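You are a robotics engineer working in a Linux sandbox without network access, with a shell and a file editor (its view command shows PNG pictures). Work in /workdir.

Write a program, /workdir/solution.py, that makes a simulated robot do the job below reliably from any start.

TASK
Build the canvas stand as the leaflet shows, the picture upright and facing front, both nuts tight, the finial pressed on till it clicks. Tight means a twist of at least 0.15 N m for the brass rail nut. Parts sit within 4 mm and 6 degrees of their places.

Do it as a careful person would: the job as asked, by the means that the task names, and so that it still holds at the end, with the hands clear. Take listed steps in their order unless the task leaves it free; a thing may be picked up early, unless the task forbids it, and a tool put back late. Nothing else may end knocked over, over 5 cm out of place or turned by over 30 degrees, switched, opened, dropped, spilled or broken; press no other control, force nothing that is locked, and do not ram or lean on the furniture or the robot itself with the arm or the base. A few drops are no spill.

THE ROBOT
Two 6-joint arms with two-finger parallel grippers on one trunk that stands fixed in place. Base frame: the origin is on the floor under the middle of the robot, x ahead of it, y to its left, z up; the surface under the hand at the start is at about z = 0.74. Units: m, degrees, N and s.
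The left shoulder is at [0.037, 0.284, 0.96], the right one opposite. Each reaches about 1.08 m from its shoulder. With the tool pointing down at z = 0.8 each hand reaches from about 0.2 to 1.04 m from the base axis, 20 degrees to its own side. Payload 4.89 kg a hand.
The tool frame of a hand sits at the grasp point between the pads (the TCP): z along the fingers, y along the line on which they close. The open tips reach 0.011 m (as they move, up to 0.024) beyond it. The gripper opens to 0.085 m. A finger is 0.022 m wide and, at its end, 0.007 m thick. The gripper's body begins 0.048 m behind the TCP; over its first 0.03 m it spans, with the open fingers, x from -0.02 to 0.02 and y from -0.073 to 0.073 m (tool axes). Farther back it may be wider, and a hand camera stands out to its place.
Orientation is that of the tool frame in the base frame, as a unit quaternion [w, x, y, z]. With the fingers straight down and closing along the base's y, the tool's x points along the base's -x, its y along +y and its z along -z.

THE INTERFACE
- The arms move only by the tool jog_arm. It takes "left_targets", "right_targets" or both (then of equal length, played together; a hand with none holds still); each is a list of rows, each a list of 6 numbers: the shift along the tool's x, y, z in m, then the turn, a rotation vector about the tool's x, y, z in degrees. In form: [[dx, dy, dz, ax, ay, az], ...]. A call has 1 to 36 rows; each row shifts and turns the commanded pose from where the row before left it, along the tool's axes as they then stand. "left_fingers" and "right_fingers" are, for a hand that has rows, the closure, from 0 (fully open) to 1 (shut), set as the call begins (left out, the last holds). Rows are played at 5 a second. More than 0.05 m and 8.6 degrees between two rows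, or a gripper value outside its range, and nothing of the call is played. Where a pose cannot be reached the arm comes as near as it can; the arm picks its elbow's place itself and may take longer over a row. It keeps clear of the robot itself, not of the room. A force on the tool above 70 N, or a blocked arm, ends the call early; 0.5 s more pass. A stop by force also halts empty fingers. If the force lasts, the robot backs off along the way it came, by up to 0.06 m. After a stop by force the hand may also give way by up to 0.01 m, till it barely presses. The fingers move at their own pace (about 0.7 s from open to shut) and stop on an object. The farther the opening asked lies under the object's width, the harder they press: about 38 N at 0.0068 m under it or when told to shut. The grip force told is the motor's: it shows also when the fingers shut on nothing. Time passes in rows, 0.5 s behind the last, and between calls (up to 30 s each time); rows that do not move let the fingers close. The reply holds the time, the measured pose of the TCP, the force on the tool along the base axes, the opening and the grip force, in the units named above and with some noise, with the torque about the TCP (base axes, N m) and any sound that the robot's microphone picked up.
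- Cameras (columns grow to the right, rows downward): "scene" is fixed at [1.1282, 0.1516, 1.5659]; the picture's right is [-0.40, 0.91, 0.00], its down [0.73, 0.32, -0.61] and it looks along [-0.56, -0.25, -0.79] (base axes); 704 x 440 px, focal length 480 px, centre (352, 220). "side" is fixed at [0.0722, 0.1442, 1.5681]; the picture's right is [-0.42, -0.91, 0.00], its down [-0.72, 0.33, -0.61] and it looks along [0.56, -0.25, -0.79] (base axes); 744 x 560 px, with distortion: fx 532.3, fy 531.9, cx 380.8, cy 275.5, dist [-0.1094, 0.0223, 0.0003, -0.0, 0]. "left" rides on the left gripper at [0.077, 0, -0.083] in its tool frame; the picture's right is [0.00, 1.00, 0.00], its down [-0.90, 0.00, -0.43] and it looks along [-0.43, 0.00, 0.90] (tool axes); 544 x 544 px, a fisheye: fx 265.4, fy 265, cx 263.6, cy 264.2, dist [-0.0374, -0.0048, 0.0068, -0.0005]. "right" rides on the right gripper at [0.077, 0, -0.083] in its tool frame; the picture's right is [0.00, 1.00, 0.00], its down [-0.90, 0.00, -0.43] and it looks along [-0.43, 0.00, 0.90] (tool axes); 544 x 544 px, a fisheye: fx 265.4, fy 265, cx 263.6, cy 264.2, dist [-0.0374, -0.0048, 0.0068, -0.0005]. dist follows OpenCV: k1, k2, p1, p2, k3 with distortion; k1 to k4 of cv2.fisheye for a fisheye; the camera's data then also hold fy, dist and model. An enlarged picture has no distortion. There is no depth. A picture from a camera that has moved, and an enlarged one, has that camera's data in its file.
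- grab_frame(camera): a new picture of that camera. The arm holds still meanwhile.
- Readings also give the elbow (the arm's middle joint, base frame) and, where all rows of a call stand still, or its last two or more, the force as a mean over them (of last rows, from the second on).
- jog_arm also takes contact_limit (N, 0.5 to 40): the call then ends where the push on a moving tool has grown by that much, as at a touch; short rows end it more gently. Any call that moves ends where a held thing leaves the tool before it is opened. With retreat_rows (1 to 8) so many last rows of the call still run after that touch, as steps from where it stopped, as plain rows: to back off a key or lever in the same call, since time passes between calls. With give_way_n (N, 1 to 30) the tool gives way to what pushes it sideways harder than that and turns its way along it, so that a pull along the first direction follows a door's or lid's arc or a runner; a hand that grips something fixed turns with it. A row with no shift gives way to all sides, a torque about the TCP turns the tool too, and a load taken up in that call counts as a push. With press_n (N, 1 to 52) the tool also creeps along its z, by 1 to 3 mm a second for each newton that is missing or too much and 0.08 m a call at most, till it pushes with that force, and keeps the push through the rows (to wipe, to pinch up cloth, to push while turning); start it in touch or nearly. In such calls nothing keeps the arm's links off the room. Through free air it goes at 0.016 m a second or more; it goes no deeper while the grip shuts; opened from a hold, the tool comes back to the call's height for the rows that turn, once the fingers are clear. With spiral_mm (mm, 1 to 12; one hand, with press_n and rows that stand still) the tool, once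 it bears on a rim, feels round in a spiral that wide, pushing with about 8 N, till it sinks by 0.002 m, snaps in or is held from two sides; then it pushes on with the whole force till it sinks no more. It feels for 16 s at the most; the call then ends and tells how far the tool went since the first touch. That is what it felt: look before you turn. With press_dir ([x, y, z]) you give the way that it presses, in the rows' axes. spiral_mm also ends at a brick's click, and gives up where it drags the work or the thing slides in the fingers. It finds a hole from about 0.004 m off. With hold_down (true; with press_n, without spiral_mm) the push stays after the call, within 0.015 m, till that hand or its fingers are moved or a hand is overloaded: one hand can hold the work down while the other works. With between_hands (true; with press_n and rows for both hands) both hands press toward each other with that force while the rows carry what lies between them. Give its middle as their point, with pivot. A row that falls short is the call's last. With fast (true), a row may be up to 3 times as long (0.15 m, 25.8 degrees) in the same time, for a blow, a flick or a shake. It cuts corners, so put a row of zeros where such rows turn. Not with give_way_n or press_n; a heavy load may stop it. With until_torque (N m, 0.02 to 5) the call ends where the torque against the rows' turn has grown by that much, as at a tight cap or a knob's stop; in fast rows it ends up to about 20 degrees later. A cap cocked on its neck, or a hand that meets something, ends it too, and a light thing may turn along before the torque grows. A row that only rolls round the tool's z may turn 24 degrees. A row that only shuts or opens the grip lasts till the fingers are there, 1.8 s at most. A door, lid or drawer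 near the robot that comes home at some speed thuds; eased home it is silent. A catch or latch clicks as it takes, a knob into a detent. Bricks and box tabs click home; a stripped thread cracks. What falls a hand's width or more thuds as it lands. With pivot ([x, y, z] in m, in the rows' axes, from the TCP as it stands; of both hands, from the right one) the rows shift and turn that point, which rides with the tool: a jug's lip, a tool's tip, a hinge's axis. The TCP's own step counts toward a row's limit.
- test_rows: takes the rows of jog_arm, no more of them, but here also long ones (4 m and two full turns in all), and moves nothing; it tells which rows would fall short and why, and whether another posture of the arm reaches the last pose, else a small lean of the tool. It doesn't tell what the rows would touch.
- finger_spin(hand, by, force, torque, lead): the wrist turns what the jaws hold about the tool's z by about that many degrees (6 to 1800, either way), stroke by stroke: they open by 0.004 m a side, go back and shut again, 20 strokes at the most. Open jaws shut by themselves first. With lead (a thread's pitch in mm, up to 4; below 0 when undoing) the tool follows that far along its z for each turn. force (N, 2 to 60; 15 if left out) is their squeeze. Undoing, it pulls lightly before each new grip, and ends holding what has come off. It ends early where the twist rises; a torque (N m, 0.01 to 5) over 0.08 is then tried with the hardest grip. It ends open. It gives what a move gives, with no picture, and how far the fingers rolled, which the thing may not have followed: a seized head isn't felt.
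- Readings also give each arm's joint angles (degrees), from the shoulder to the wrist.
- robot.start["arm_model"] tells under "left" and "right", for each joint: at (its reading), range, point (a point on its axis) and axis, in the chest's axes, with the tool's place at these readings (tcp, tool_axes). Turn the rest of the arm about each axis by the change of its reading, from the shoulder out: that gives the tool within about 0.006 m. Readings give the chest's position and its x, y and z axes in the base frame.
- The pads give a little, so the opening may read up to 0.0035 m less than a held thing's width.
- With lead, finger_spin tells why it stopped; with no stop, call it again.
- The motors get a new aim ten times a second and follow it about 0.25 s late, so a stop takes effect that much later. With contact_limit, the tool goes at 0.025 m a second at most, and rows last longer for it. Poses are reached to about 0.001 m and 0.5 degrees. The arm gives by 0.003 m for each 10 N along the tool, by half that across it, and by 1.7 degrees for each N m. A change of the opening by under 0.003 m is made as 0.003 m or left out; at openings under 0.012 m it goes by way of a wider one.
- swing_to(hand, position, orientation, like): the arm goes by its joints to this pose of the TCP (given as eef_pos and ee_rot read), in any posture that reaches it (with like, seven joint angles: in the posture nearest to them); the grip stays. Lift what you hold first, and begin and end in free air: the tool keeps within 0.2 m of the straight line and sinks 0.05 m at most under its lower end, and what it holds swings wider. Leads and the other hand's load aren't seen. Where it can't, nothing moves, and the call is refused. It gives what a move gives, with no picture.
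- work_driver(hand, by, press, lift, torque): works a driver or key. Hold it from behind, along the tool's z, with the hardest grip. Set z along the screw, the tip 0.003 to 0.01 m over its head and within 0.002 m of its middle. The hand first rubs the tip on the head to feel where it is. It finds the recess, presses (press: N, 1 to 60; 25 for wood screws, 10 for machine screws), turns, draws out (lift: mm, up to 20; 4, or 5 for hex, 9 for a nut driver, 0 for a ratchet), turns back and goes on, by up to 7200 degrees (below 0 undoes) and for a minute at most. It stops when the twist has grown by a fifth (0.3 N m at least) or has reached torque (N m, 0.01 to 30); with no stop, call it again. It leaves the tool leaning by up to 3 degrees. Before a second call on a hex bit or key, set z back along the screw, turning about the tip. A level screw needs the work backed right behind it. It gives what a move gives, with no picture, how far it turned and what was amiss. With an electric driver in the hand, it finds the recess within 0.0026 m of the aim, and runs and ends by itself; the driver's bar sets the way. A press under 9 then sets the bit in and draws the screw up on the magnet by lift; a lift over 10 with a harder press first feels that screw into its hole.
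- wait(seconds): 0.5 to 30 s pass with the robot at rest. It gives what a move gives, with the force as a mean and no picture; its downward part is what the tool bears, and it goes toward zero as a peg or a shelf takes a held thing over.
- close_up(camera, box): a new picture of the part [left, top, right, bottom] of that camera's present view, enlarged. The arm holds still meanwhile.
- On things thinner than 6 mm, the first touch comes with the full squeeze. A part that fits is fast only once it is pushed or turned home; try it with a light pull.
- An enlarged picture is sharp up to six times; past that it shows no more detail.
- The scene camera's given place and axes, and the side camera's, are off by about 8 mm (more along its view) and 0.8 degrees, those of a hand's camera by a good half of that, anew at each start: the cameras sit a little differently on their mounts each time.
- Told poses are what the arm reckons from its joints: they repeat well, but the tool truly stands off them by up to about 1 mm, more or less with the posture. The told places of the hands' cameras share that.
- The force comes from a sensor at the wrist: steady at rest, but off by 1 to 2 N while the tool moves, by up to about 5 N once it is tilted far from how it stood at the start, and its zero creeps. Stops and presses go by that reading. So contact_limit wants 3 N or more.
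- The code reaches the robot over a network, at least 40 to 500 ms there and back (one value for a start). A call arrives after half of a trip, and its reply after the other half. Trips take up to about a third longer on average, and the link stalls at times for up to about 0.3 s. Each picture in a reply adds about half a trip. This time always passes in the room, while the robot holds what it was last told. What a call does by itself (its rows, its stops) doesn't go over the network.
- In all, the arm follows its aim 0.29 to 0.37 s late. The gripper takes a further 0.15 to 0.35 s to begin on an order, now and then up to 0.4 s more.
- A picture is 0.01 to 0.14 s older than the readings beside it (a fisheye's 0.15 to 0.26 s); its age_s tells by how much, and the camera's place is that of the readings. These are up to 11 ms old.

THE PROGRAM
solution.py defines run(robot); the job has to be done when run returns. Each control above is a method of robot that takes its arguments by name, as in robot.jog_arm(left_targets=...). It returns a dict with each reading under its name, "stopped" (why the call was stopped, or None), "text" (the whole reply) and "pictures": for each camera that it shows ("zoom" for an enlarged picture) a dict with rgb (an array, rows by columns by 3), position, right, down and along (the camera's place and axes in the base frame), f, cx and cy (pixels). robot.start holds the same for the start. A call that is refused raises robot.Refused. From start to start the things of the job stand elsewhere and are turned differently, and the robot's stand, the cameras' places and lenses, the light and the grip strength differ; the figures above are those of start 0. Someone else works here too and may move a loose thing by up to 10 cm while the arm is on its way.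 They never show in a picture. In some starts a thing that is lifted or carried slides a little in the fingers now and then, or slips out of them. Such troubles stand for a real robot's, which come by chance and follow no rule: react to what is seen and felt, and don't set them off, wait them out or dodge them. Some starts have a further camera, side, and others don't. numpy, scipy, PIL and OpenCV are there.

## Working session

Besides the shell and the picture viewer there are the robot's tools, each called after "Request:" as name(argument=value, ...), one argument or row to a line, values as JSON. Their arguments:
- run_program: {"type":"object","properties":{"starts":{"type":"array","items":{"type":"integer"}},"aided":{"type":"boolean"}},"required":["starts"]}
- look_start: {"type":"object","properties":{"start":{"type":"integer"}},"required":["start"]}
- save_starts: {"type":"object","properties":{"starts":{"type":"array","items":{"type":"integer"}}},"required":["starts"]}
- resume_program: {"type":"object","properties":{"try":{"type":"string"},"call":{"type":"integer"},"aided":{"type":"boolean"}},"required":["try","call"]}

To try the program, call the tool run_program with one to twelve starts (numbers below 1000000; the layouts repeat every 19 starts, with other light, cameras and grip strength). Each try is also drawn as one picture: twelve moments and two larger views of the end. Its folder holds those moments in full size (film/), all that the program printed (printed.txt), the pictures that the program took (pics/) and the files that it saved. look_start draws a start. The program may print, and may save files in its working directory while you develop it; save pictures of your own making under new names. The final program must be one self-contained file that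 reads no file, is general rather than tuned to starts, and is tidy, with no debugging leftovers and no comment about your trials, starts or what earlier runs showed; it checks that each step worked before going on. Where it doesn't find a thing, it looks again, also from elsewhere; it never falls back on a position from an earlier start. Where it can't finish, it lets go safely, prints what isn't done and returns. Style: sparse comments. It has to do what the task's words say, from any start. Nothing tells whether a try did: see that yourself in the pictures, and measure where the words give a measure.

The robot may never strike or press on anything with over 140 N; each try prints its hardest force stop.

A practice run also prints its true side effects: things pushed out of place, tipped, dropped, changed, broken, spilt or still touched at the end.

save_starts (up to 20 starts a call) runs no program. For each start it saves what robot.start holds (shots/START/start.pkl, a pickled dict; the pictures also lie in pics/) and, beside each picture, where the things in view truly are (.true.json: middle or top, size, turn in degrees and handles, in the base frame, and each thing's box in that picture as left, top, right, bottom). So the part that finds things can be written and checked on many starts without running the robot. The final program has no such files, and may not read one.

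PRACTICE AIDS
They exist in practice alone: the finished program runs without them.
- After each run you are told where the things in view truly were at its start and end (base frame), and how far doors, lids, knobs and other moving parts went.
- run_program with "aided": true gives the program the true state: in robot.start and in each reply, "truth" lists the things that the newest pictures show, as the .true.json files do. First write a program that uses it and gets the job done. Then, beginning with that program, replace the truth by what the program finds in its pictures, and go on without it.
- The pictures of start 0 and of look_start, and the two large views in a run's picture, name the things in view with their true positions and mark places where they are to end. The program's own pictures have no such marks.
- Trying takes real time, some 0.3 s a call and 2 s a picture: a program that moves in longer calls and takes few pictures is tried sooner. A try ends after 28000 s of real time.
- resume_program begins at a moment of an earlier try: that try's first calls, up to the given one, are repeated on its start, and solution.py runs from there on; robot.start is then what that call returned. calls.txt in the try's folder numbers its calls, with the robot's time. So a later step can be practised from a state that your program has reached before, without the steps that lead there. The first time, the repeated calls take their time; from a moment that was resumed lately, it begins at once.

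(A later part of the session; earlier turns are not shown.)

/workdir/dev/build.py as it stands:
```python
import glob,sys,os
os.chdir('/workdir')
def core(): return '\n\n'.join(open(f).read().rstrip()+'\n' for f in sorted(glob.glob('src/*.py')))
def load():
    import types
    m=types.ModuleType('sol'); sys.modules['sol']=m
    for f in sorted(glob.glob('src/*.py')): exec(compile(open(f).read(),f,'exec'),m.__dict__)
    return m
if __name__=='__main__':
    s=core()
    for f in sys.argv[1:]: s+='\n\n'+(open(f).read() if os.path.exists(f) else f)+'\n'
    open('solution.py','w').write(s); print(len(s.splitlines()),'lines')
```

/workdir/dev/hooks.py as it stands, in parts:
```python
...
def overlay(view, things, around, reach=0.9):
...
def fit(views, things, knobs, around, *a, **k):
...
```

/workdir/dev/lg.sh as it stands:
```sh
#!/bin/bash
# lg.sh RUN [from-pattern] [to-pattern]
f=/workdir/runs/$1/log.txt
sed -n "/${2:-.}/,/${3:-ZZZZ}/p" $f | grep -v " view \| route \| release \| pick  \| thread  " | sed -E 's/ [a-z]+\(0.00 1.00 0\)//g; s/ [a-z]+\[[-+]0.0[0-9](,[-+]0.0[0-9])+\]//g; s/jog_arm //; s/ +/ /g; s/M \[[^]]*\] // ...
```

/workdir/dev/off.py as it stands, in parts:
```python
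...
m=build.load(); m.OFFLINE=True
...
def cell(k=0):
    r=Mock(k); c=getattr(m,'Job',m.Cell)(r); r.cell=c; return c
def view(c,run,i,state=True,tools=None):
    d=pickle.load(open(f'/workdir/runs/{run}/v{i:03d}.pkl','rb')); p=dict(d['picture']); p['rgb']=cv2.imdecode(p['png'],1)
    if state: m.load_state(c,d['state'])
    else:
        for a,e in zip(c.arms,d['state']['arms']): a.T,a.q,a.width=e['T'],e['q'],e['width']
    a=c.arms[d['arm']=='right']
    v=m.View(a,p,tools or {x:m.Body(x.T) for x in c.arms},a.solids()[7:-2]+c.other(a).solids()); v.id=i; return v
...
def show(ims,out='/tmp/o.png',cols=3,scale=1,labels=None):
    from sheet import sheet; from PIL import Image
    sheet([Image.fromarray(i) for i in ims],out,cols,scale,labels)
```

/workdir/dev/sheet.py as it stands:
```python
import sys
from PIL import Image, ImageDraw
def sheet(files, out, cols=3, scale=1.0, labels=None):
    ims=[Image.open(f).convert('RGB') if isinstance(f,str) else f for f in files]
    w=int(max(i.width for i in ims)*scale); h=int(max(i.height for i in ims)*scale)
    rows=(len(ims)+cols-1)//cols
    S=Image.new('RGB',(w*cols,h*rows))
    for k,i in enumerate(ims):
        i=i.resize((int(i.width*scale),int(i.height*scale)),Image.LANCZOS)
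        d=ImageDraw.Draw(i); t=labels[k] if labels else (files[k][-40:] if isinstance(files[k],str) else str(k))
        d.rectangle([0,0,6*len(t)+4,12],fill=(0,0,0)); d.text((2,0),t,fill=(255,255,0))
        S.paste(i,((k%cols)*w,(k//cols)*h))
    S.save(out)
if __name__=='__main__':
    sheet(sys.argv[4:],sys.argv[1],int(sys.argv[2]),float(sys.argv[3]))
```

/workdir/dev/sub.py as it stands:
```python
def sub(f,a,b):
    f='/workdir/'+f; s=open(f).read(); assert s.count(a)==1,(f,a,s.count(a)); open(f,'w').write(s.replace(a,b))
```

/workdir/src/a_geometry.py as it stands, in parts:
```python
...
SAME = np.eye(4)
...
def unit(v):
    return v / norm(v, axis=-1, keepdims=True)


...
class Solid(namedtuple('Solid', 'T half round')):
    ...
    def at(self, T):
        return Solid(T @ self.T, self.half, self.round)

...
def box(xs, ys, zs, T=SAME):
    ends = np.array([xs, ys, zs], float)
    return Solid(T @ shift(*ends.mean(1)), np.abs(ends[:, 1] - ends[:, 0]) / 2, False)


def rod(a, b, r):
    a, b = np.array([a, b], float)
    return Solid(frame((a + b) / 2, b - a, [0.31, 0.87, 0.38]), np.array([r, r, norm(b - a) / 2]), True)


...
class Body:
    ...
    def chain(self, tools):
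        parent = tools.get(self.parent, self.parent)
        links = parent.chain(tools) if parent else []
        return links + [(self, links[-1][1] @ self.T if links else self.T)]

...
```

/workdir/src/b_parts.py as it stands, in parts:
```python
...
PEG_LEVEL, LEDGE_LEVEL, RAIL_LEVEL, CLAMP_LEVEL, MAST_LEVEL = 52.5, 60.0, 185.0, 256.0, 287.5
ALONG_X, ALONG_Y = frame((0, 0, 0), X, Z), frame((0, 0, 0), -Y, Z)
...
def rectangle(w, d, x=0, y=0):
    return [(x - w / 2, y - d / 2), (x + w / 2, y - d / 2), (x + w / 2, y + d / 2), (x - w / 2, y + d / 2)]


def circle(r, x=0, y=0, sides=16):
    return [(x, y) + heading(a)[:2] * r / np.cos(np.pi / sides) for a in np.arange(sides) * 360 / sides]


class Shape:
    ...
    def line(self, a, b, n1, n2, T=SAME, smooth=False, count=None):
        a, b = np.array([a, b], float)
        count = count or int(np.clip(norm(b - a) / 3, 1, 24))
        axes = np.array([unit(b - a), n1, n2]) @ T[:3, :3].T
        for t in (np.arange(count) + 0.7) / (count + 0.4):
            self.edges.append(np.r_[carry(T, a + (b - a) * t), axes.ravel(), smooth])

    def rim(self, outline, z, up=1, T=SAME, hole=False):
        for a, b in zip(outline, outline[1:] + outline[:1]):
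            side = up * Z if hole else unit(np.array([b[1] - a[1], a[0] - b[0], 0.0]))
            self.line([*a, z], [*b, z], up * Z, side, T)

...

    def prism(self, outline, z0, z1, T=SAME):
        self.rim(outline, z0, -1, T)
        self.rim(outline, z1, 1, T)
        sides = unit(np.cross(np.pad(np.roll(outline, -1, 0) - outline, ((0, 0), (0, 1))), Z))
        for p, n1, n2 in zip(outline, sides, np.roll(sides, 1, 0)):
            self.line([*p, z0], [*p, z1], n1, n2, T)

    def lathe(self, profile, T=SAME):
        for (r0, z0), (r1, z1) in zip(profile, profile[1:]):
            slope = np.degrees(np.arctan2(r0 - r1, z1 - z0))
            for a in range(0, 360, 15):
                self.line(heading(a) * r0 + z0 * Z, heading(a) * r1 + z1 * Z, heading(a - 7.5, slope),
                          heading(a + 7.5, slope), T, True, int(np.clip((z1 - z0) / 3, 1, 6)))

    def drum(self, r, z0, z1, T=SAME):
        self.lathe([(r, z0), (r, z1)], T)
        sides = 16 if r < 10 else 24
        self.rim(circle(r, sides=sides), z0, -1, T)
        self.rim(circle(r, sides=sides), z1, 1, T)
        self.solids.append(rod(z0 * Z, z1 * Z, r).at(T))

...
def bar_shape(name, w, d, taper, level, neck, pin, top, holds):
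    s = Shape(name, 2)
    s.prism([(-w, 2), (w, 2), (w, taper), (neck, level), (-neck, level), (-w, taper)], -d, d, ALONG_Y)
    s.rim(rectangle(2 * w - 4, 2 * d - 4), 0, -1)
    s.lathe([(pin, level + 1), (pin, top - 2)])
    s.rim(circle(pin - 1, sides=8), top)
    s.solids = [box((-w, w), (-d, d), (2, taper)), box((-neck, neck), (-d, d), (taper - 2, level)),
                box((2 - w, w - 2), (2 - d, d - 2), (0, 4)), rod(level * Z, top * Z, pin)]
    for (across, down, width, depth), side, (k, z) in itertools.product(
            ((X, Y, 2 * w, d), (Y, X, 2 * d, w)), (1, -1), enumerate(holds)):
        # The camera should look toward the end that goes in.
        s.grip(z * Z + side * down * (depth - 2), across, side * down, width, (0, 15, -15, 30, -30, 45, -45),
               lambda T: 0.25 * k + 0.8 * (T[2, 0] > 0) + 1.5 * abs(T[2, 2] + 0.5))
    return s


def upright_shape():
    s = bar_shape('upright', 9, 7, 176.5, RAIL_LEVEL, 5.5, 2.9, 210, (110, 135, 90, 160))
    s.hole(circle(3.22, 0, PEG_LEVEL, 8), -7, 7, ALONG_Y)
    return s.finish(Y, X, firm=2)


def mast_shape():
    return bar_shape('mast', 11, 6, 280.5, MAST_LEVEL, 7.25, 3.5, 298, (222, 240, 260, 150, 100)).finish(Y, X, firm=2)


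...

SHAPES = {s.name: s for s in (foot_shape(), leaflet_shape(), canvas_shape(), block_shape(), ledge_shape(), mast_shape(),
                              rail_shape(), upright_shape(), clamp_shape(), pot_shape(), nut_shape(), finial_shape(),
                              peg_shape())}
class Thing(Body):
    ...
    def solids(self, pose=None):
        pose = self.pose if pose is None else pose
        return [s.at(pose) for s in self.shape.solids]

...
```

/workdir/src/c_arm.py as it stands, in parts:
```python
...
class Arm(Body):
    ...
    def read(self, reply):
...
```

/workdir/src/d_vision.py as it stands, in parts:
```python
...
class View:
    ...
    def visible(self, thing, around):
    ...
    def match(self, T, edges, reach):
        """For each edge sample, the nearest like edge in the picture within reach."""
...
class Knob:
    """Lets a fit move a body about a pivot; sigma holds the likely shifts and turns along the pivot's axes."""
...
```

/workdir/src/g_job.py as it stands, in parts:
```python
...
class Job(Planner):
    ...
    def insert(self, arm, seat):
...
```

```bash
cd /workdir && W=200 dev/lg.sh 017_start0 | grep -v "fit [0-9]* views.*xxx"
```

```text
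 0.0 c200 plan ledge left cost 3.9 w 57 at [ 20. -12.5 22.7] z [-0. -0. -1.] cam [-0. 1. -0.] skew 0 stop [ 762.2 -118.8 739.8]
 443.9 c201 l 1 d [0 0 0] {'left_fingers': 0.23} -> [ 426.1 -151.1 947.6] F [ 0.1 -4.2 -1.8] w 64.4/0 
 450.2 c202 l 21 d [-62.6 -31.9 106.6] -> [ 407. -180.5 833.1] F [-0.1 -0.4 0.1] w 64.4/0 
 450.2 c203 fit 0 views [0] ledge(0.89 0.87 165)
 450.2 c203 ledge[-0.75,-0.25,+0.50,-0.05,+0.01,+0.01]
 450.2 c203 sight 0.9
 452.1 c204 l 4 d [-0.2 -0.8 41.8] -> [ 405.4 -179.8 790.7] F [-0.3 -0.2 0.1] w 64.4/0 
 452.1 c205 fit 1 views [1] ledge(0.91 0.85 172)
 452.1 c205 ledge[+0.18,-0.08,+0.42,-0.07,-0.00,-0.03]
 452.1 c205 sight 0.3
 454.6 c206 l 7 d [ 0.3 0.3 27.8] {'lim': 6} -> [ 405.7 -180.3 762.5] F [0.2 0.6 0.3] w 64.4/0 
 456.6 c207 l 1 d [0 0 0] {'left_fingers': 0.41} -> [ 405.7 -180.2 762.8] F [0.2 0.2 0.2] w 57.3/37 
 458.4 c208 l 5 d [ -0.1 0. -50. ] -> [ 406. -179.8 812.6] F [ 0.2 0. -1.3] w 57.3/37 
 462.7 c209 r 17 d [-251.8 -392.8 -306.8] -> [ 527.3 -586. 1243. ] F [-0.3 0.1 0.7] w 23.8/0 
 472.4 c210 l 35 d [-342.8 232.4 -44.5] -> [ 775.2 -101.8 797.4] F [ 0.5 -0.5 -0.6] w 57.3/37 
 472.4 c211 fit 2 views [2] ledge(0.89 0.92 143)
 472.4 c211 ledge[+0.36,+0.19,-0.03,-0.09,-0.01,+0.29]
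 474.1 c212 l 3 d [-2.6 0.1 27.9] -> [774.5 -98.1 768.6] F [ 0.6 -0.8 -0.5] w 57.3/36 
 476.9 c213 l 11 d [ 0.4 -0.4 10.1] {'lim': 3.5} -> [775. -98.8 762.9] F [-0.9 -0.2 2.9] w 57.3/37 row 11 TOUCH
 478.3 c214 l 1 d [0 0 0] {'left_fingers': 0.23} -> [775. -98.7 762.9] F [ 0.4 -0.7 0.3] w 65.1/0 
 480.5 c215 l 7 d [ -0. 0. -70.] -> [774.6 -98.6 832.5] F [-0.9 -0.3 -0.6] w 65.1/0 
 480.5 c215 set_down
 480.5 c215 plan ledge right cost 0.9 w 6 at [ 0. -37.8 41.1] z [-0. 0. -1.] cam [0. 1. 0.] skew 0 stop False
 481.9 c216 r 1 d [0 0 0] {'right_fingers': 0.83} -> [ 527.5 -586.1 1242.9] F [ 0.3 -0.3 0.7] w 14.4/0 
 487.4 c217 l 23 d [-437.3 418.9 -411.8] -> [ 529.6 586.1 1243.2] F [ 0.5 0. -0.3] w 65.1/0 
 492.0 c218 r 19 d [242.8 386.9 393.3] -> [ 799.6 -119.6 849.6] F [ 0.1 -0.5 0.3] w 14.4/0 
 492.0 c219 fit 3 views [3] ledge(0.94 0.98 136)
 492.0 c219 ledge[+1.35,-0.20,+0.15,+0.00,-0.02,+0.03]
 492.0 c219 sight 1.4
 493.8 c220 r 4 d [ 0.5 1.5 40.1] -> [ 801.3 -119.2 808.7] F [ 0.1 -0.3 0.9] w 14.4/0 
 493.8 c221 fit 4 views [4] ledge(0.95 0.99 148)
 493.8 c221 ledge[-0.09,+0.12,+0.02,+0.00,-0.01,+0.02]
 493.8 c221 sight 0.2
 496.3 c222 r 7 d [-0.2 0.1 27.7] {'lim': 6} -> [ 801.3 -119. 780.7] F [ 0.3 -0.2 0.6] w 14.4/0 
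 497.9 c223 r 1 d [0 0 0] {'right_fingers': 1.0} -> [ 801.4 -118.9 780.8] F [0.7 0. 1.1] w 6.6/37 
 499.6 c224 r 5 d [ -0.1 -0. -50. ] -> [ 801.2 -118.8 831.1] F [ 0.2 0.2 -0.7] w 6.6/38 
 504.4 c225 r 19 d [ 83.9 -181.3 -212.6] -> [ 594.6 -224.9 1036.2] F [ 0.4 0.3 -0.1] w 6.6/38 
 504.4 c225 vantage left [13. 49. 48. 63. 29. 52.]
 509.3 c226 l 20 d [ 90.6 -486.1 499.9] -> [ 695.9 -75.4 1031.8] F [ 0.8 -3.8 -2.4] w 65.1/0 
 509.3 c228 fit 5 views [5, 6] ledge(0.93 0.89 226) foot(0.84 0.85 87) upright(0.56 1.00 31) upright(0.72 1.00 71) peg(0.00 0.00 0) peg(0.42 0.01 8)
 509.3 c228 ledge[-0.38,+0.45,-0.05,+0.01,+0.17,-0.06] foot[-0.37,+0.24,-0.07,+0.08,-0.05,+0.06] upright[+0.02,+0.03,+0.48,-0.87,-0.10,-0.04] upright[+0.13,-0.10,+0.24,-0.56,-0.11,+0.19] peg[+0.16,-0.
 509.3 c228 measure seat->part [ 0.57 -1.87 170.47 0.27 -0.19 0.79] foot [ 594.5 -185.9 -0.1]
 511.3 c229 r 3 d [-0.9 -2. 8.3] -> [ 596. -225.4 1027.6] F [ 0.1 0.2 -0.3] w 6.6/38 
 511.3 c231 fit 6 views [7, 8] ledge(0.94 0.89 232) foot(0.85 1.00 89) upright(0.55 1.00 27) upright(0.71 1.00 66) peg(0.00 0.00 0) peg(0.31 0.00 5)
 511.3 c231 foot[+0.04,-0.05,-0.22,+0.05,-0.02,-0.02] upright[+0.01,+0.03,+0.44,-0.77,-0.11,-0.06] upright[+0.15,-0.11,+0.30,-0.60,-0.11,+0.16] peg[+0.23,-0.18,-0.00,+0.25,+0.32,-0.00] tool[-0.73,-0.8
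 511.3 c231 measure seat->part [ -0.3 0.43 162.45 0.14 -0.07 -0.13] foot [ 594.5 -186. -0.2]
 513.5 c232 r 4 d [0.5 0.3 8.4] {'lim': 7} -> [ 595.6 -223.6 1019.8] F [ 0.7 0. -0.3] w 6.6/38 
 513.5 c234 fit 7 views [9, 10] ledge(0.92 1.00 240) foot(0.88 1.00 91) upright(0.49 1.00 21) upright(0.73 1.00 61) peg(0.00 0.00 0) peg(0.37 0.01 7)
 513.5 c234 foot[-0.03,-0.04,-0.27,+0.06,-0.02,+0.06] upright[-0.03,+0.04,+0.35,-0.75,-0.06,-0.25] upright[+0.16,-0.12,+0.31,-0.59,-0.13,+0.22] peg[+0.27,-0.24,-0.26,+0.21,+0.20,+0.00] tool[-0.76,-0.9
 513.5 c234 measure seat->part [ 0.34 -0.08 153.89 -0.1 0.37 -0.1 ] foot [ 594.5 -186. -0.3]
 515.3 c235 r 2 d [-0.5 -0. 2. ] -> [ 595.8 -223.4 1017.3] F [ 0.2 -0.4 -0.4] w 6.6/38 
 517.6 c236 r 8 d [-0. 0. 7.9] {'lim': 4} -> [ 595.5 -222.4 1009.6] F [0.6 0.2 0.1] w 6.6/38 
 519.8 c237 r 7 d [-0.2 0.4 15.1] {'lim': 7} -> [ 595.4 -218.9 994.4] F [ 0.3 0.1 -0.7] w 6.6/38 
 519.8 c239 fit 8 views [11, 12] ledge(0.92 1.00 221) foot(0.85 1.00 117) upright(0.65 1.00 20) upright(0.83 1.00 57) peg(0.00 0.00 0) peg(0.51 0.19 20)
 519.8 c239 foot[+0.29,-0.08,-0.23,-0.04,-0.01,-0.01] upright[+0.01,+0.03,+0.37,-0.77,-0.06,+0.02] upright[+0.18,-0.12,+0.23,-0.87,-0.01,+0.24] peg[+0.33,-0.22,-0.31,+0.22,+0.23,+0.00] tool[-0.52,-1.1
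 519.8 c239 measure seat->part [ -0.18 -0.45 128.77 0.07 -0.21 0.13] foot [ 594.8 -186.2 -0.2]
 521.4 c240 r 1 d [ 0.2 -0.5 1.7] -> [ 595.9 -218.7 993.4] F [ 0.2 0.2 -0.9] w 6.6/37 
 524.0 c241 r 9 d [ 0.1 -0. 8.2] {'lim': 4} -> [ 596. -217.1 985.5] F [ 0.6 0.3 -0.6] w 6.6/38 
 532.0 c242 r 36 d [ 0.4 -0.2 71.1] {'lim': 4} -> [ 595.9 -203.6 914.8] F [ 0.6 0.1 -0.6] w 6.6/37 
 538.1 c243 r 27 d [ 0.3 -0.1 53.3] {'lim': 4} -> [ 596. -194.9 866.6] F [ 0.1 0.3 -0.8] w 6.6/38 row 27 TOUCH
 538.1 c245 fit 9 views [13, 14] ledge(0.91 0.87 165) foot(0.82 1.00 141) upright(0.66 1.00 19) upright(0.64 1.00 16) peg(0.00 0.00 0) peg(0.00 0.00 0)
 538.1 c245 ledge[-0.28,+0.14,-1.06,+0.51,+0.34,+0.10] foot[+0.08,+0.27,+0.11,+0.04,+0.04,-0.04] upright[-0.00,+0.02,+0.15,-0.55,-0.70,+0.03] upright[+0.03,+0.04,-0.00,-0.44,-0.60,+0.05] tool[+0.18,-1
 538.1 c245 measure seat->part [-0. 0.06 -0.26 0.12 0.05 -0.14] foot [ 594.8 -185.9 0.1]
 540.1 c246 r 1 d [0 0 0] {'right_fingers': 0.83} -> [ 596. -194.2 867.3] F [ 0.6 -0.1 0.6] w 14.4/0 
 542.3 c247 r 7 d [ 0. 0. -70.] -> [ 595.6 -207.3 936.3] F [0. 0.3 0.6] w 14.4/0 
 542.3 c249 fit 10 views [15, 16] foot(0.88 0.88 207) upright(0.72 1.00 33) upright(0.63 1.00 42) peg(0.00 0.00 0) peg(0.00 0.00 0) ledge(0.95 0.94 281)
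 542.3 c249 foot[-0.10,+0.03,-0.08,+0.02,+0.01,+0.02] upright[+0.03,+0.01,+0.37,-0.44,+0.17,-0.10] upright[+0.10,-0.05,-0.10,+0.07,+0.03,+0.16] ledge[+0.80,-0.09,-0.76,+3.92,+0.20,+0.09] tool[-0.48,-1
 542.3 c249 confirm seat->part [-0.47 0.28 -0.82 3.61 -0.13 0.43] foot [ 594.7 -185.8 -0.1]
 542.3 c249 == MARK 5 call 249
 542.3 c249 plan rail right cost 0.7 w 28 at [ 0.9 0. 27.9] z [ 0. 0.3 -1. ] cam [-0.1 -1. -0.3] skew 0 stop False
 544.5 c250 r 1 d [0 0 0] {'right_fingers': 0.57} -> [ 595.7 -207.6 935.8] F [ 0.3 -0.1 0.5] w 36.3/0 
 549.4 c251 l 20 d [ -70.4 476. -518.5] -> [ 527.3 584.3 1243.5] F [ 0.3 -1.1 0.9] w 65.1/0 
 553.7 c252 r 17 d [-270. -107.4 121.6] -> [ 913.8 -112.4 835.8] F [ 0.5 -0.2 1.1] w 36.3/0 
 553.7 c253 fit 11 views [17] rail(0.91 0.93 92)
 553.7 c253 rail[-0.06,+0.10,+0.17,+0.01,-0.00,-0.02]
 553.7 c253 sight 0.2
 555.5 c254 r 4 d [ 0.9 0.4 42.2] -> [ 915.1 -103.4 794.5] F [0.7 0.1 0.4] w 36.3/0 
 555.5 c255 fit 12 views [18] rail(0.90 0.91 90)
 555.5 c255 rail[-0.25,+0.05,+0.48,+0.01,-0.00,+0.03]
 555.5 c255 sight 0.4
 558.0 c256 r 7 d [-0.2 0.2 27.6] {'lim': 6} -> [915.8 -96.7 768.6] F [0.6 0. 1. ] w 36.3/0 
 560.0 c257 r 1 d [0 0 0] {'right_fingers': 0.75} -> [915.7 -96.8 768.4] F [ 0.7 -0.1 1. ] w 28.1/36 
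 561.8 c258 r 5 d [-13.2 0.2 -48.2] -> [915.4 -96.9 818.2] F [0. 0.1 0. ] w 28.1/36 
 565.9 c259 r 16 d [ 284.3 93.6 -279.7] -> [ 594.5 -259.4 1015.4] F [ 0.2 0.1 -0.2] w 28.1/37 
 565.9 c259 vantage left [13. 49. 48. 63. 29. 52.]
 570.7 c260 l 20 d [ 89.6 -487.1 497.1] -> [ 696.4 -76. 1037.1] F [ 1.1 -3.7 -2.4] w 65.1/0 
 570.7 c262 fit 13 views [19, 20] rail(0.90 0.88 151) foot(0.89 0.89 91) upright(0.63 1.00 40) upright(0.64 1.00 61) peg(0.00 0.00 0) peg(0.00 0.00 0) ledge(0.76 0.77 26)
 570.7 c262 rail[-0.50,+0.22,+0.53,+0.19,+0.31,-0.09] foot[+0.12,+0.13,-0.23,-0.07,-0.01,+0.07] upright[+0.04,+0.00,+0.34,-0.35,+0.02,+0.18] upright[+0.05,-0.04,+0.28,-0.24,+0.13,+0.13] ledge[-0.93,+0
 570.7 c262 measure seat->part [ 0.77 0.69 44.39 0.33 0.12 -0.56] foot [ 594.9 -185.8 -0.2]
 572.5 c263 r 2 d [1.2 0.5 7.3] -> [ 596. -257.5 1009.2] F [ 0.4 0. -0.4] w 28.1/36 
 572.5 c265 fit 14 views [21, 22] rail(0.89 0.86 151) foot(0.88 1.00 88) upright(0.62 1.00 39) upright(0.62 1.00 60) peg(0.00 0.00 0) peg(0.00 0.00 0) ledge(0.76 0.77 26)
 572.5 c265 foot[-0.35,-0.10,-0.28,-0.05,-0.03,-0.07] upright[+0.04,+0.04,+0.64,-0.93,+0.04,+0.02] upright[+0.04,-0.02,+0.32,-0.24,+0.09,+0.12] ledge[-1.09,-0.10,-0.54,+2.58,-0.06,-0.34] tool[-0.21,-1
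 572.5 c265 measure seat->part [-0.37 -1.23 37.45 0.2 -0.31 0.63] foot [ 594.5 -185.8 -0.3]
 574.7 c266 r 4 d [ 2.7 -1.3 8. ] {'lim': 9} -> [ 595.2 -256.7 999.3] F [0.6 0.3 0.1] w 28.1/37 
 574.7 c268 fit 15 views [23, 24] rail(0.88 1.00 154) foot(0.88 1.00 91) upright(0.64 1.00 34) upright(0.66 1.00 57) peg(0.00 0.00 0) peg(0.00 0.00 0) ledge(0.78 0.82 28)
 574.7 c268 foot[+0.13,-0.14,-0.43,-0.06,-0.07,-0.04] upright[+0.05,+0.04,+0.52,-0.87,+0.08,-0.05] upright[+0.07,-0.05,+0.24,-0.23,+0.05,+0.13] ledge[-0.96,-0.43,-0.73,+2.97,-0.15,+0.09] tool[-0.41,-1
 574.7 c268 measure seat->part [-0.12 -0.39 28.1 0.03 0.22 0.22] foot [ 594.7 -186. -0.4]
 576.3 c269 r 1 d [ 0.3 -0.4 1.1] -> [ 595.3 -256.5 998.3] F [ 0.8 0.2 -0.1] w 28.1/37 
 578.9 c270 r 9 d [ 2.2 -0. 7.8] {'lim': 6} -> [ 596.1 -255.2 993.5] F [ 0.5 -0.8 4.7] w 28.1/37 
 579.8 c271 r 1 d [-2.2 0.1 -7.7] -> [ 595.7 -256.6 998.2] F [ 1.1 0.6 -0.4] w 28.1/37 
 581.0 c272 r 2 d [-0. -0.3 -2.1] {'lim': 9} -> [ 595.2 -258. 1000.4] F [ 0.9 0.1 -0.5] w 28.1/37 
 581.0 c274 fit 16 views [25, 26] rail(0.90 1.00 154) foot(0.89 1.00 93) upright(0.62 1.00 34) upright(0.64 1.00 56) peg(0.00 0.00 0) peg(0.00 0.00 0) ledge(0.78 0.82 28)
 581.0 c274 rail[+0.17,+0.03,-0.04,+0.10,-1.02,-0.05] foot[-0.06,+0.18,-0.43,-0.06,-0.07,-0.02] upright[+0.04,+0.03,+0.51,-0.84,+0.02,-0.00] upright[+0.10,-0.08,+0.16,-0.22,+0.07,+0.13] ledge[-0.93,-0
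 581.0 c274 measure seat->part [ 0.04 0.79 29.37 0.03 0.84 0.07] foot [ 594.6 -185.8 -0.4]
 582.8 c275 r 2 d [0.2 0.8 2.4] -> [ 595.7 -256.3 997.8] F [ 0.6 0.1 -0.4] w 28.1/37 
 585.2 c276 r 8 d [ 1.9 -0. 7.4] {'lim': 6} -> [ 596.2 -254.7 990.9] F [ 1.1 0.2 -0.2] w 28.1/37 
 588.5 c277 r 13 d [ 6.5 -0.1 25. ] {'lim': 6} -> [ 595.9 -251.2 971.6] F [ 0.7 -0.1 1. ] w 28.1/37 row 13 TOUCH
 588.5 c279 fit 17 views [27, 28] rail(0.91 0.92 144) foot(0.88 1.00 103) upright(0.70 1.00 28) upright(0.79 1.00 60) peg(0.00 0.00 0) peg(0.00 0.00 0) ledge(0.88 0.90 69)
 588.5 c279 rail[-0.02,+0.05,-0.06,-0.02,+0.29,+0.01] foot[+0.04,-0.23,-0.16,-0.05,+0.02,+0.09] upright[+0.04,+0.01,+0.28,-0.50,+0.05,+0.02] upright[+0.08,-0.07,+0.30,-0.21,+0.11,+0.16] ledge[-0.68,-0
 588.5 c279 measure seat->part [ 0.01 0.1 0.06 0.07 -0. -0.46] foot [ 594.6 -186. -0.2]
 590.5 c280 r 1 d [0 0 0] {'right_fingers': 0.57} -> [ 595.7 -251.5 972. ] F [0.8 0.3 0.5] w 35.9/0 
 592.7 c281 r 7 d [ -0. -0. -70.] -> [ 578.1 -263.8 1038.5] F [0.9 0.3 0.1] w 35.9/0 
 592.7 c283 fit 18 views [29, 30] foot(0.84 0.88 111) upright(0.74 1.00 34) upright(0.74 1.00 56) peg(0.00 0.00 0) peg(0.00 0.00 0) ledge(0.92 0.90 157) rail(0.93 0.85 199)
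 592.7 c283 foot[+0.01,+0.05,-0.57,-0.02,-0.00,-0.06] upright[+0.05,+0.01,+0.47,-0.44,-0.03,+0.08] upright[+0.00,+0.01,+0.49,-0.47,+0.05,+0.15] ledge[-0.40,+1.09,-1.29,+3.66,-0.07,+0.27] rail[-0.17,+0
 592.7 c283 confirm seat->part [ 0.12 0.28 -0.07 0.12 -0.05 -0.53] foot [ 594.6 -186. -0.6]
 592.7 c283 == MARK 6 call 283
```

```bash
cd /workdir && python3 dev/sheet.py /tmp/o.png 2 0.95 runs/017_start0/f015*.jpg runs/017_start0/f018*.jpg
```

```text
(no output)
```

View /tmp/o.png

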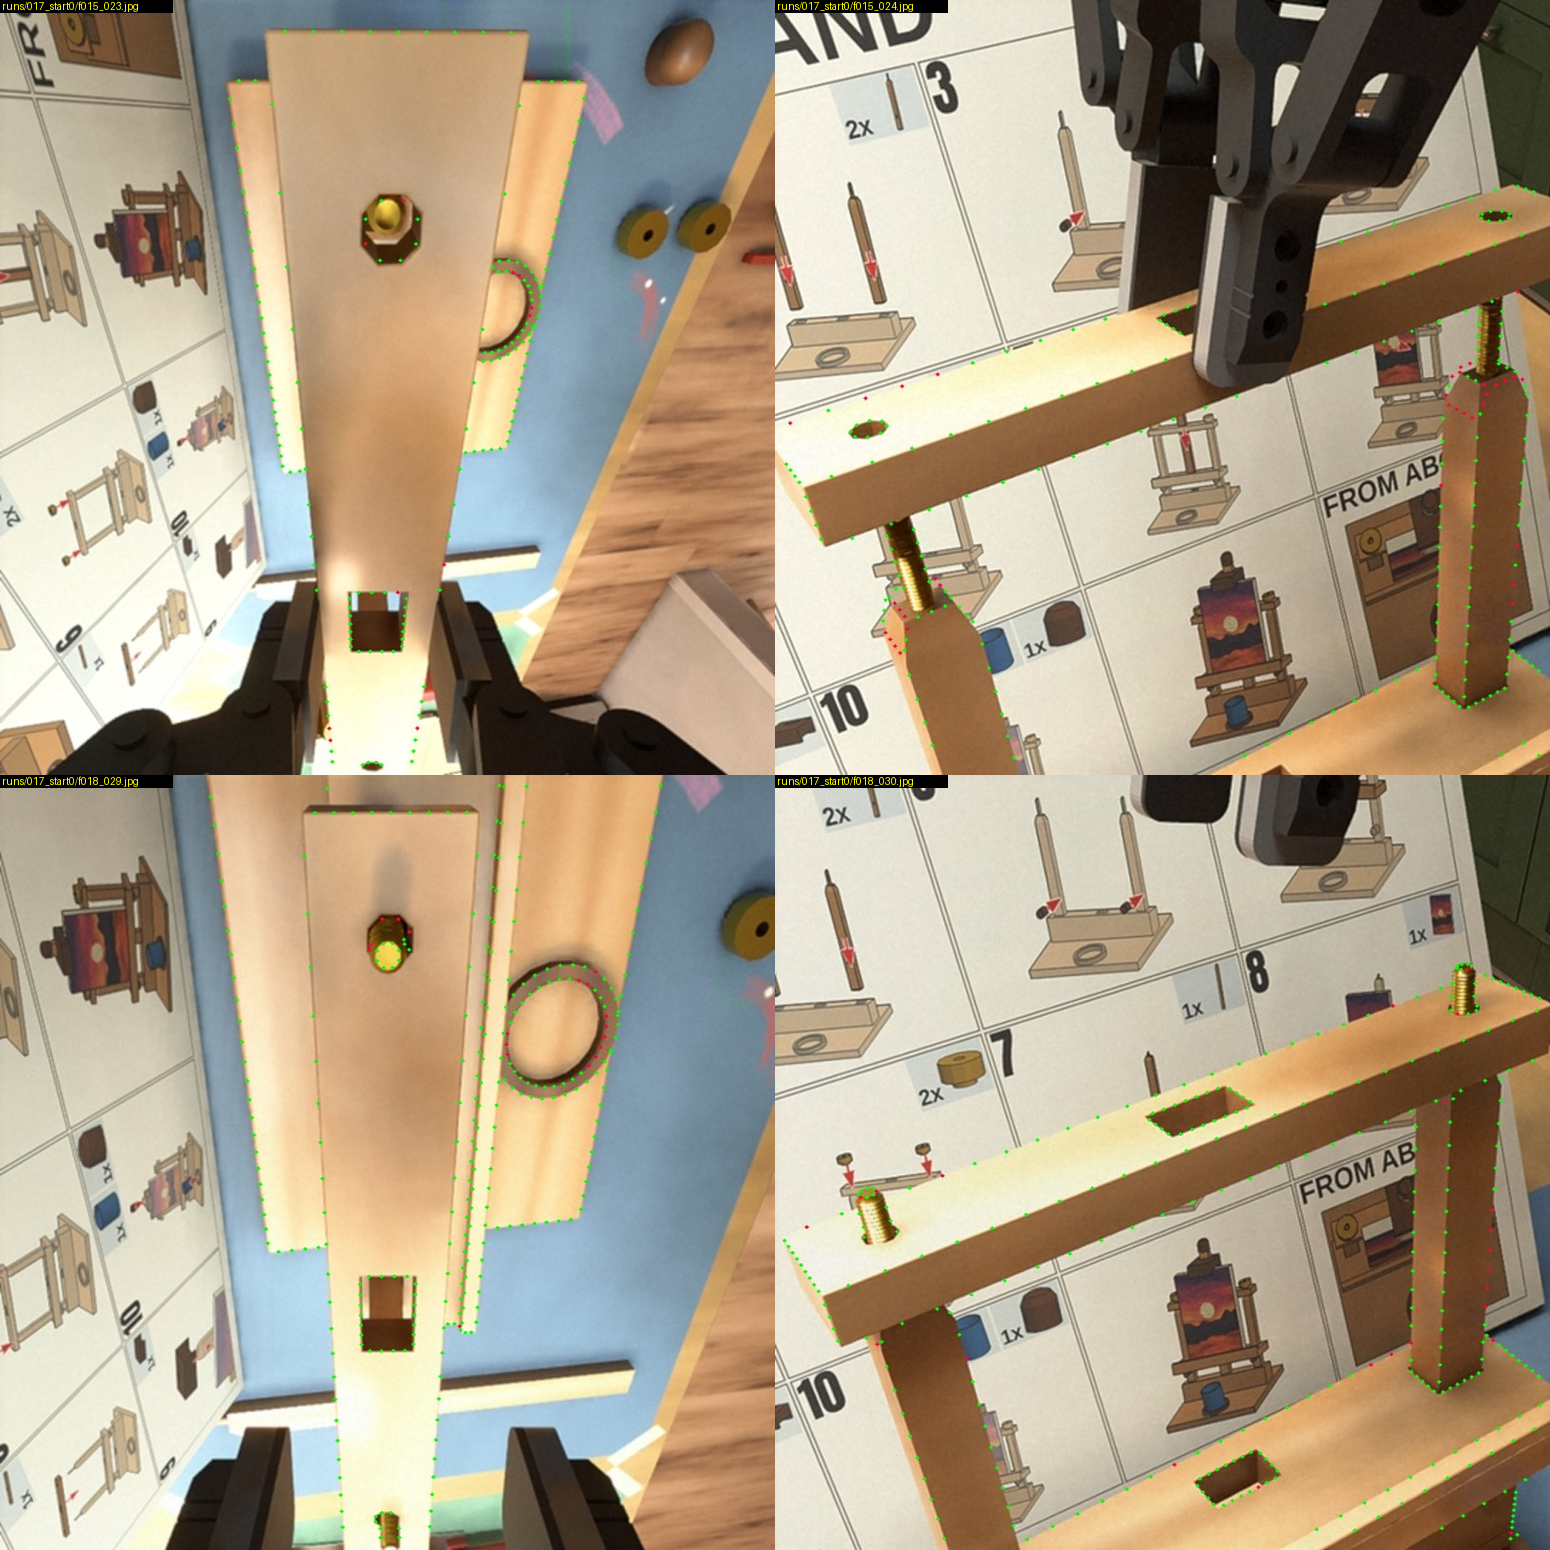

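```bash
cd /workdir && cat > /tmp/v.py <<'EOF'
import sys; sys.path.insert(0,'/workdir/dev')
from off import *
c=cell(0); v=view(c,'017_start0',24)
im=v.raw
a=cv2.resize(im[240:330,450:540],None,fx=8,fy=8,interpolation=cv2.INTER_CUBIC); b=cv2.resize(im[385:475,60:150],None,fx=8,fy=8,interpolation=cv2.INTER_CUBIC)
v=view(c,'017_start0',6); d=cv2.resize(v.raw,(720,720),interpolation=cv2.INTER_CUBIC)
v=view(c,'017_start0',12); e=cv2.resize(v.raw,(720,720),interpolation=cv2.INTER_CUBIC)
show([a,b,d,e],cols=2)
EOF
python3 /tmp/v.py
```

```text
(no output)
```

View /tmp/o.png

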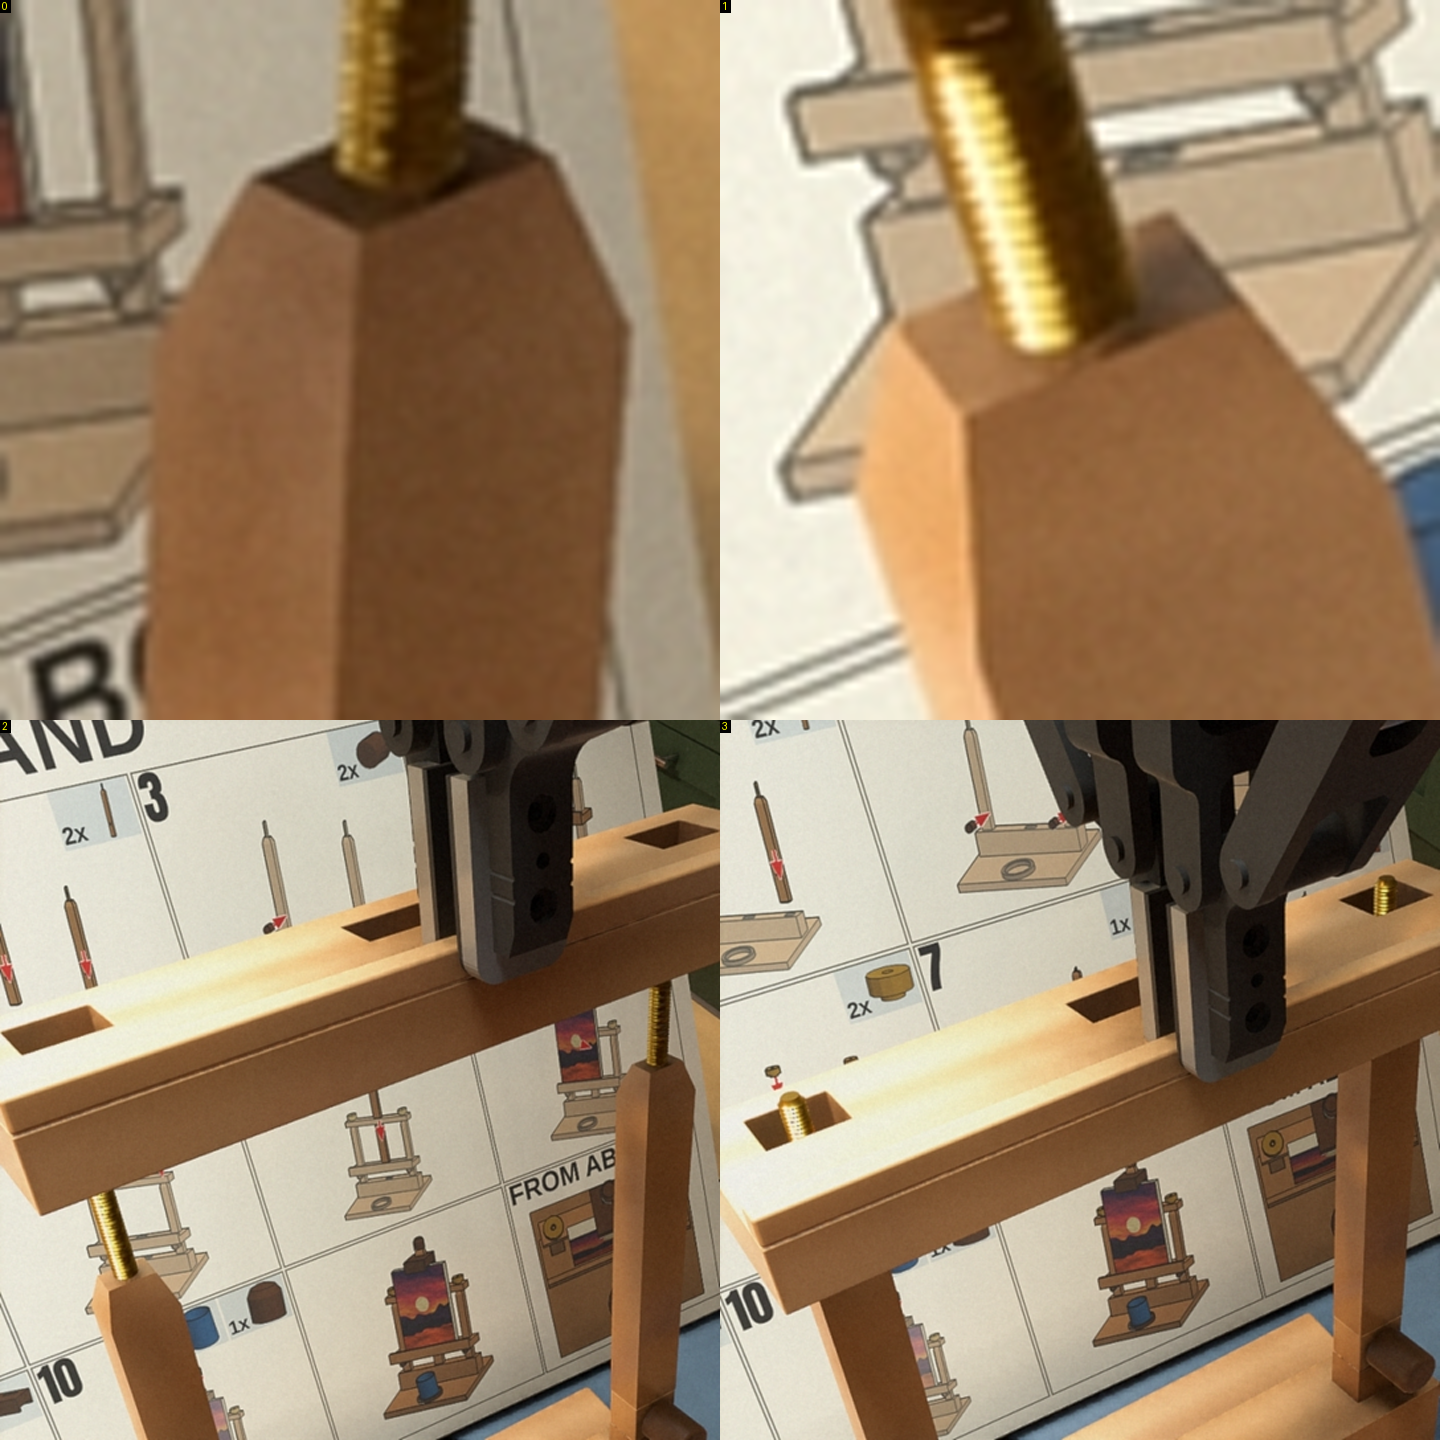

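```bash
cd /workdir && python3 - <<'EOF'
import sys; sys.path.insert(0,'dev')
from sub import sub
sub('src/b_parts.py','''    def prism(self, outline, z0, z1, T=SAME):
        self.rim(outline, z0, -1, T)
        self.rim(outline, z1, 1, T)
        sides = unit(np.cross(np.pad(np.roll(outline, -1, 0) - outline, ((0, 0), (0, 1))), Z))
        for p, n1, n2 in zip(outline, sides, np.roll(sides, 1, 0)):
            self.line([*p, z0], [*p, z1], n1, n2, T)
''','''    def loft(self, sections, T=SAME):
        """A body through pairs of an outline and a height."""
        self.rim(*sections[0], -1, T)
        self.rim(*sections[-1], 1, T)
        rings = [np.c_[outline, np.full(len(outline), z)] for outline, z in sections]
        for lower, upper in zip(rings, rings[1:]):
            sides = unit(np.cross(np.roll(lower, -1, 0) - lower, upper - lower))
            for edge in zip(lower, upper, sides, np.roll(sides, 1, 0)):
                self.line(*edge, T)

    def prism(self, outline, z0, z1, T=SAME):
        self.loft([(outline, z0), (outline, z1)], T)
''')
sub('src/b_parts.py','''    s.prism([(-w, 2), (w, 2), (w, taper), (neck, level), (-neck, level), (-w, taper)], -d, d, ALONG_Y)
    s.rim(rectangle(2 * w - 4, 2 * d - 4), 0, -1)
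''','''    s.loft([(rectangle(2 * (w - less), 2 * (d - less)), z) for less, z in ((2, 0), (0, 2), (0, taper), (neck, level))])
''')
sub('src/b_parts.py','''box((-neck, neck), (-d, d), (taper - 2, level)),
                box((2 - w, w - 2), (2 - d, d - 2), (0, 4)), rod(level * Z, top * Z, pin)]''','''box((2 - w, w - 2), (2 - d, d - 2), (0, 4)),
                box((neck - w, w - neck), (neck - d, d - neck), (taper - 2, level)), rod(level * Z, top * Z, pin)]''')
sub('src/b_parts.py',"176.5, RAIL_LEVEL, 5.5, 2.9","176.5, RAIL_LEVEL, 3.3, 2.9")
sub('src/b_parts.py',"280.5, MAST_LEVEL, 7.25, 3.5","280.5, MAST_LEVEL, 3, 3.5")
sub('src/b_parts.py','''    def drum(self, r, z0, z1, T=SAME):
        self.lathe([(r, z0), (r, z1)], T)
        sides = 16 if r < 10 else 24
        self.rim(circle(r, sides=sides), z0, -1, T)
        self.rim(circle(r, sides=sides), z1, 1, T)
        self.solids.append(rod(z0 * Z, z1 * Z, r).at(T))''','''    def drum(self, r, z0, z1, rounding=0.0):
        self.lathe([(r, z0 + rounding), (r, z1 - rounding)])
        outline = circle(r - rounding, sides=16 if r < 10 else 24)
        self.rim(outline, z0 + rounding, -1)
        self.rim(outline, z1 - rounding, 1)
        self.solids.append(rod(z0 * Z, z1 * Z, r))''')
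EOF
cat > dev/tune.py <<'EOF'
"""scan shape parameters: residual of a fit over saved views"""
import sys; sys.path.insert(0,'/workdir/dev')
from off import *
m._quiet[0]=1
SRC=open('/workdir/src/b_parts.py').read()
def variant(name,*subs):
    s=SRC
    for a,b in subs: assert a in s,a; s=s.replace(a,b)
    s=s[:s.index('SHAPES = {')]; d=dict(m.__dict__); exec(s,d); return d[name+'_shape']()
def trial(name,shape,groups,near=None,save=None):
    m.SHAPES[name]=shape; tot=[]; ims=[]
    for run,ids in groups:
        c=cell(0); vs=[view(c,run,ids[0])]; vs+=[view(c,run,i,False,vs[0].tools) for i in ids[1:]]
        ts=[t for t in c.things if t.shape.name==name and len(np.concatenate([v.visible(t,c.things) for v in vs]))>15]
        kn=[m.Knob(t,[2,2,2,2,2,2*bool(shape.spins)]) for t in ts]+[m.Knob(v.tools[v.arm],[1,1,1,.1,.1,.1]) for v in vs[1:] if v.arm is not vs[0].arm]
        if not ts: continue
        m.fit(vs,ts,kn,c.things)
        for v in vs:
            for t in ts:
                e=v.visible(t,c.things)
                if near: e=e[near(e[:,:3])]
                if len(e): k=v.match(t.chain(v.tools)[-1][1],e,1.0); tot+=list(np.where(k.weight>0,np.exp(-(k.miss/.25)**2),0))
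            if save: ims.append(m.overlay(v,ts,c.things))
    if save: show(ims,save,3,.6)
    return round(float(np.mean(tot)),3),len(tot)
EOF
cat > /tmp/v.py <<'EOF'
import sys; sys.path.insert(0,'/workdir/dev')
from tune import *
G=[('017_start0',[i,i+1]) for i in (5,9,19,23)]+[('014_start0',[i]) for i in (20,21,32,33,35,36)]
for taper in (175,176,177,178):
    print(taper,[(n,trial('upright',variant('upright',("176.5, RAIL_LEVEL, 3.3","%s, RAIL_LEVEL, %s"%(taper,n))),G,lambda p:(p[:,2]>174)&(p[:,2]<186))[0]) for n in (2.7,3,3.3,3.6)])
G=[('016_start0',[i]) for i in (0,1,3,4,15,16,18,19)]+[('016_start0',[i,i+1]) for i in (13,28,22,24)]
for r in (0,.2,.35,.5,.7): print(r,trial('peg',variant('peg',("s.drum(7.5, 0, 18)","s.drum(7.5, 0, 18, %s)"%r)),G))
EOF
python3 /tmp/v.py
```

```text
175 [(2.7, 0.652), (3, 0.782), (3.3, 0.606), (3.6, 0.469)]
176 [(2.7, 0.712), (3, 0.868), (3.3, 0.709), (3.6, 0.514)]
177 [(2.7, 0.597), (3, 0.758), (3.3, 0.655), (3.6, 0.496)]
178 [(2.7, 0.495), (3, 0.665), (3.3, 0.594), (3.6, 0.425)]
0 (0.783, 547)
0.2 (0.786, 537)
0.35 (0.692, 541)
0.5 (0.627, 542)
0.7 (0.895, 254)
```

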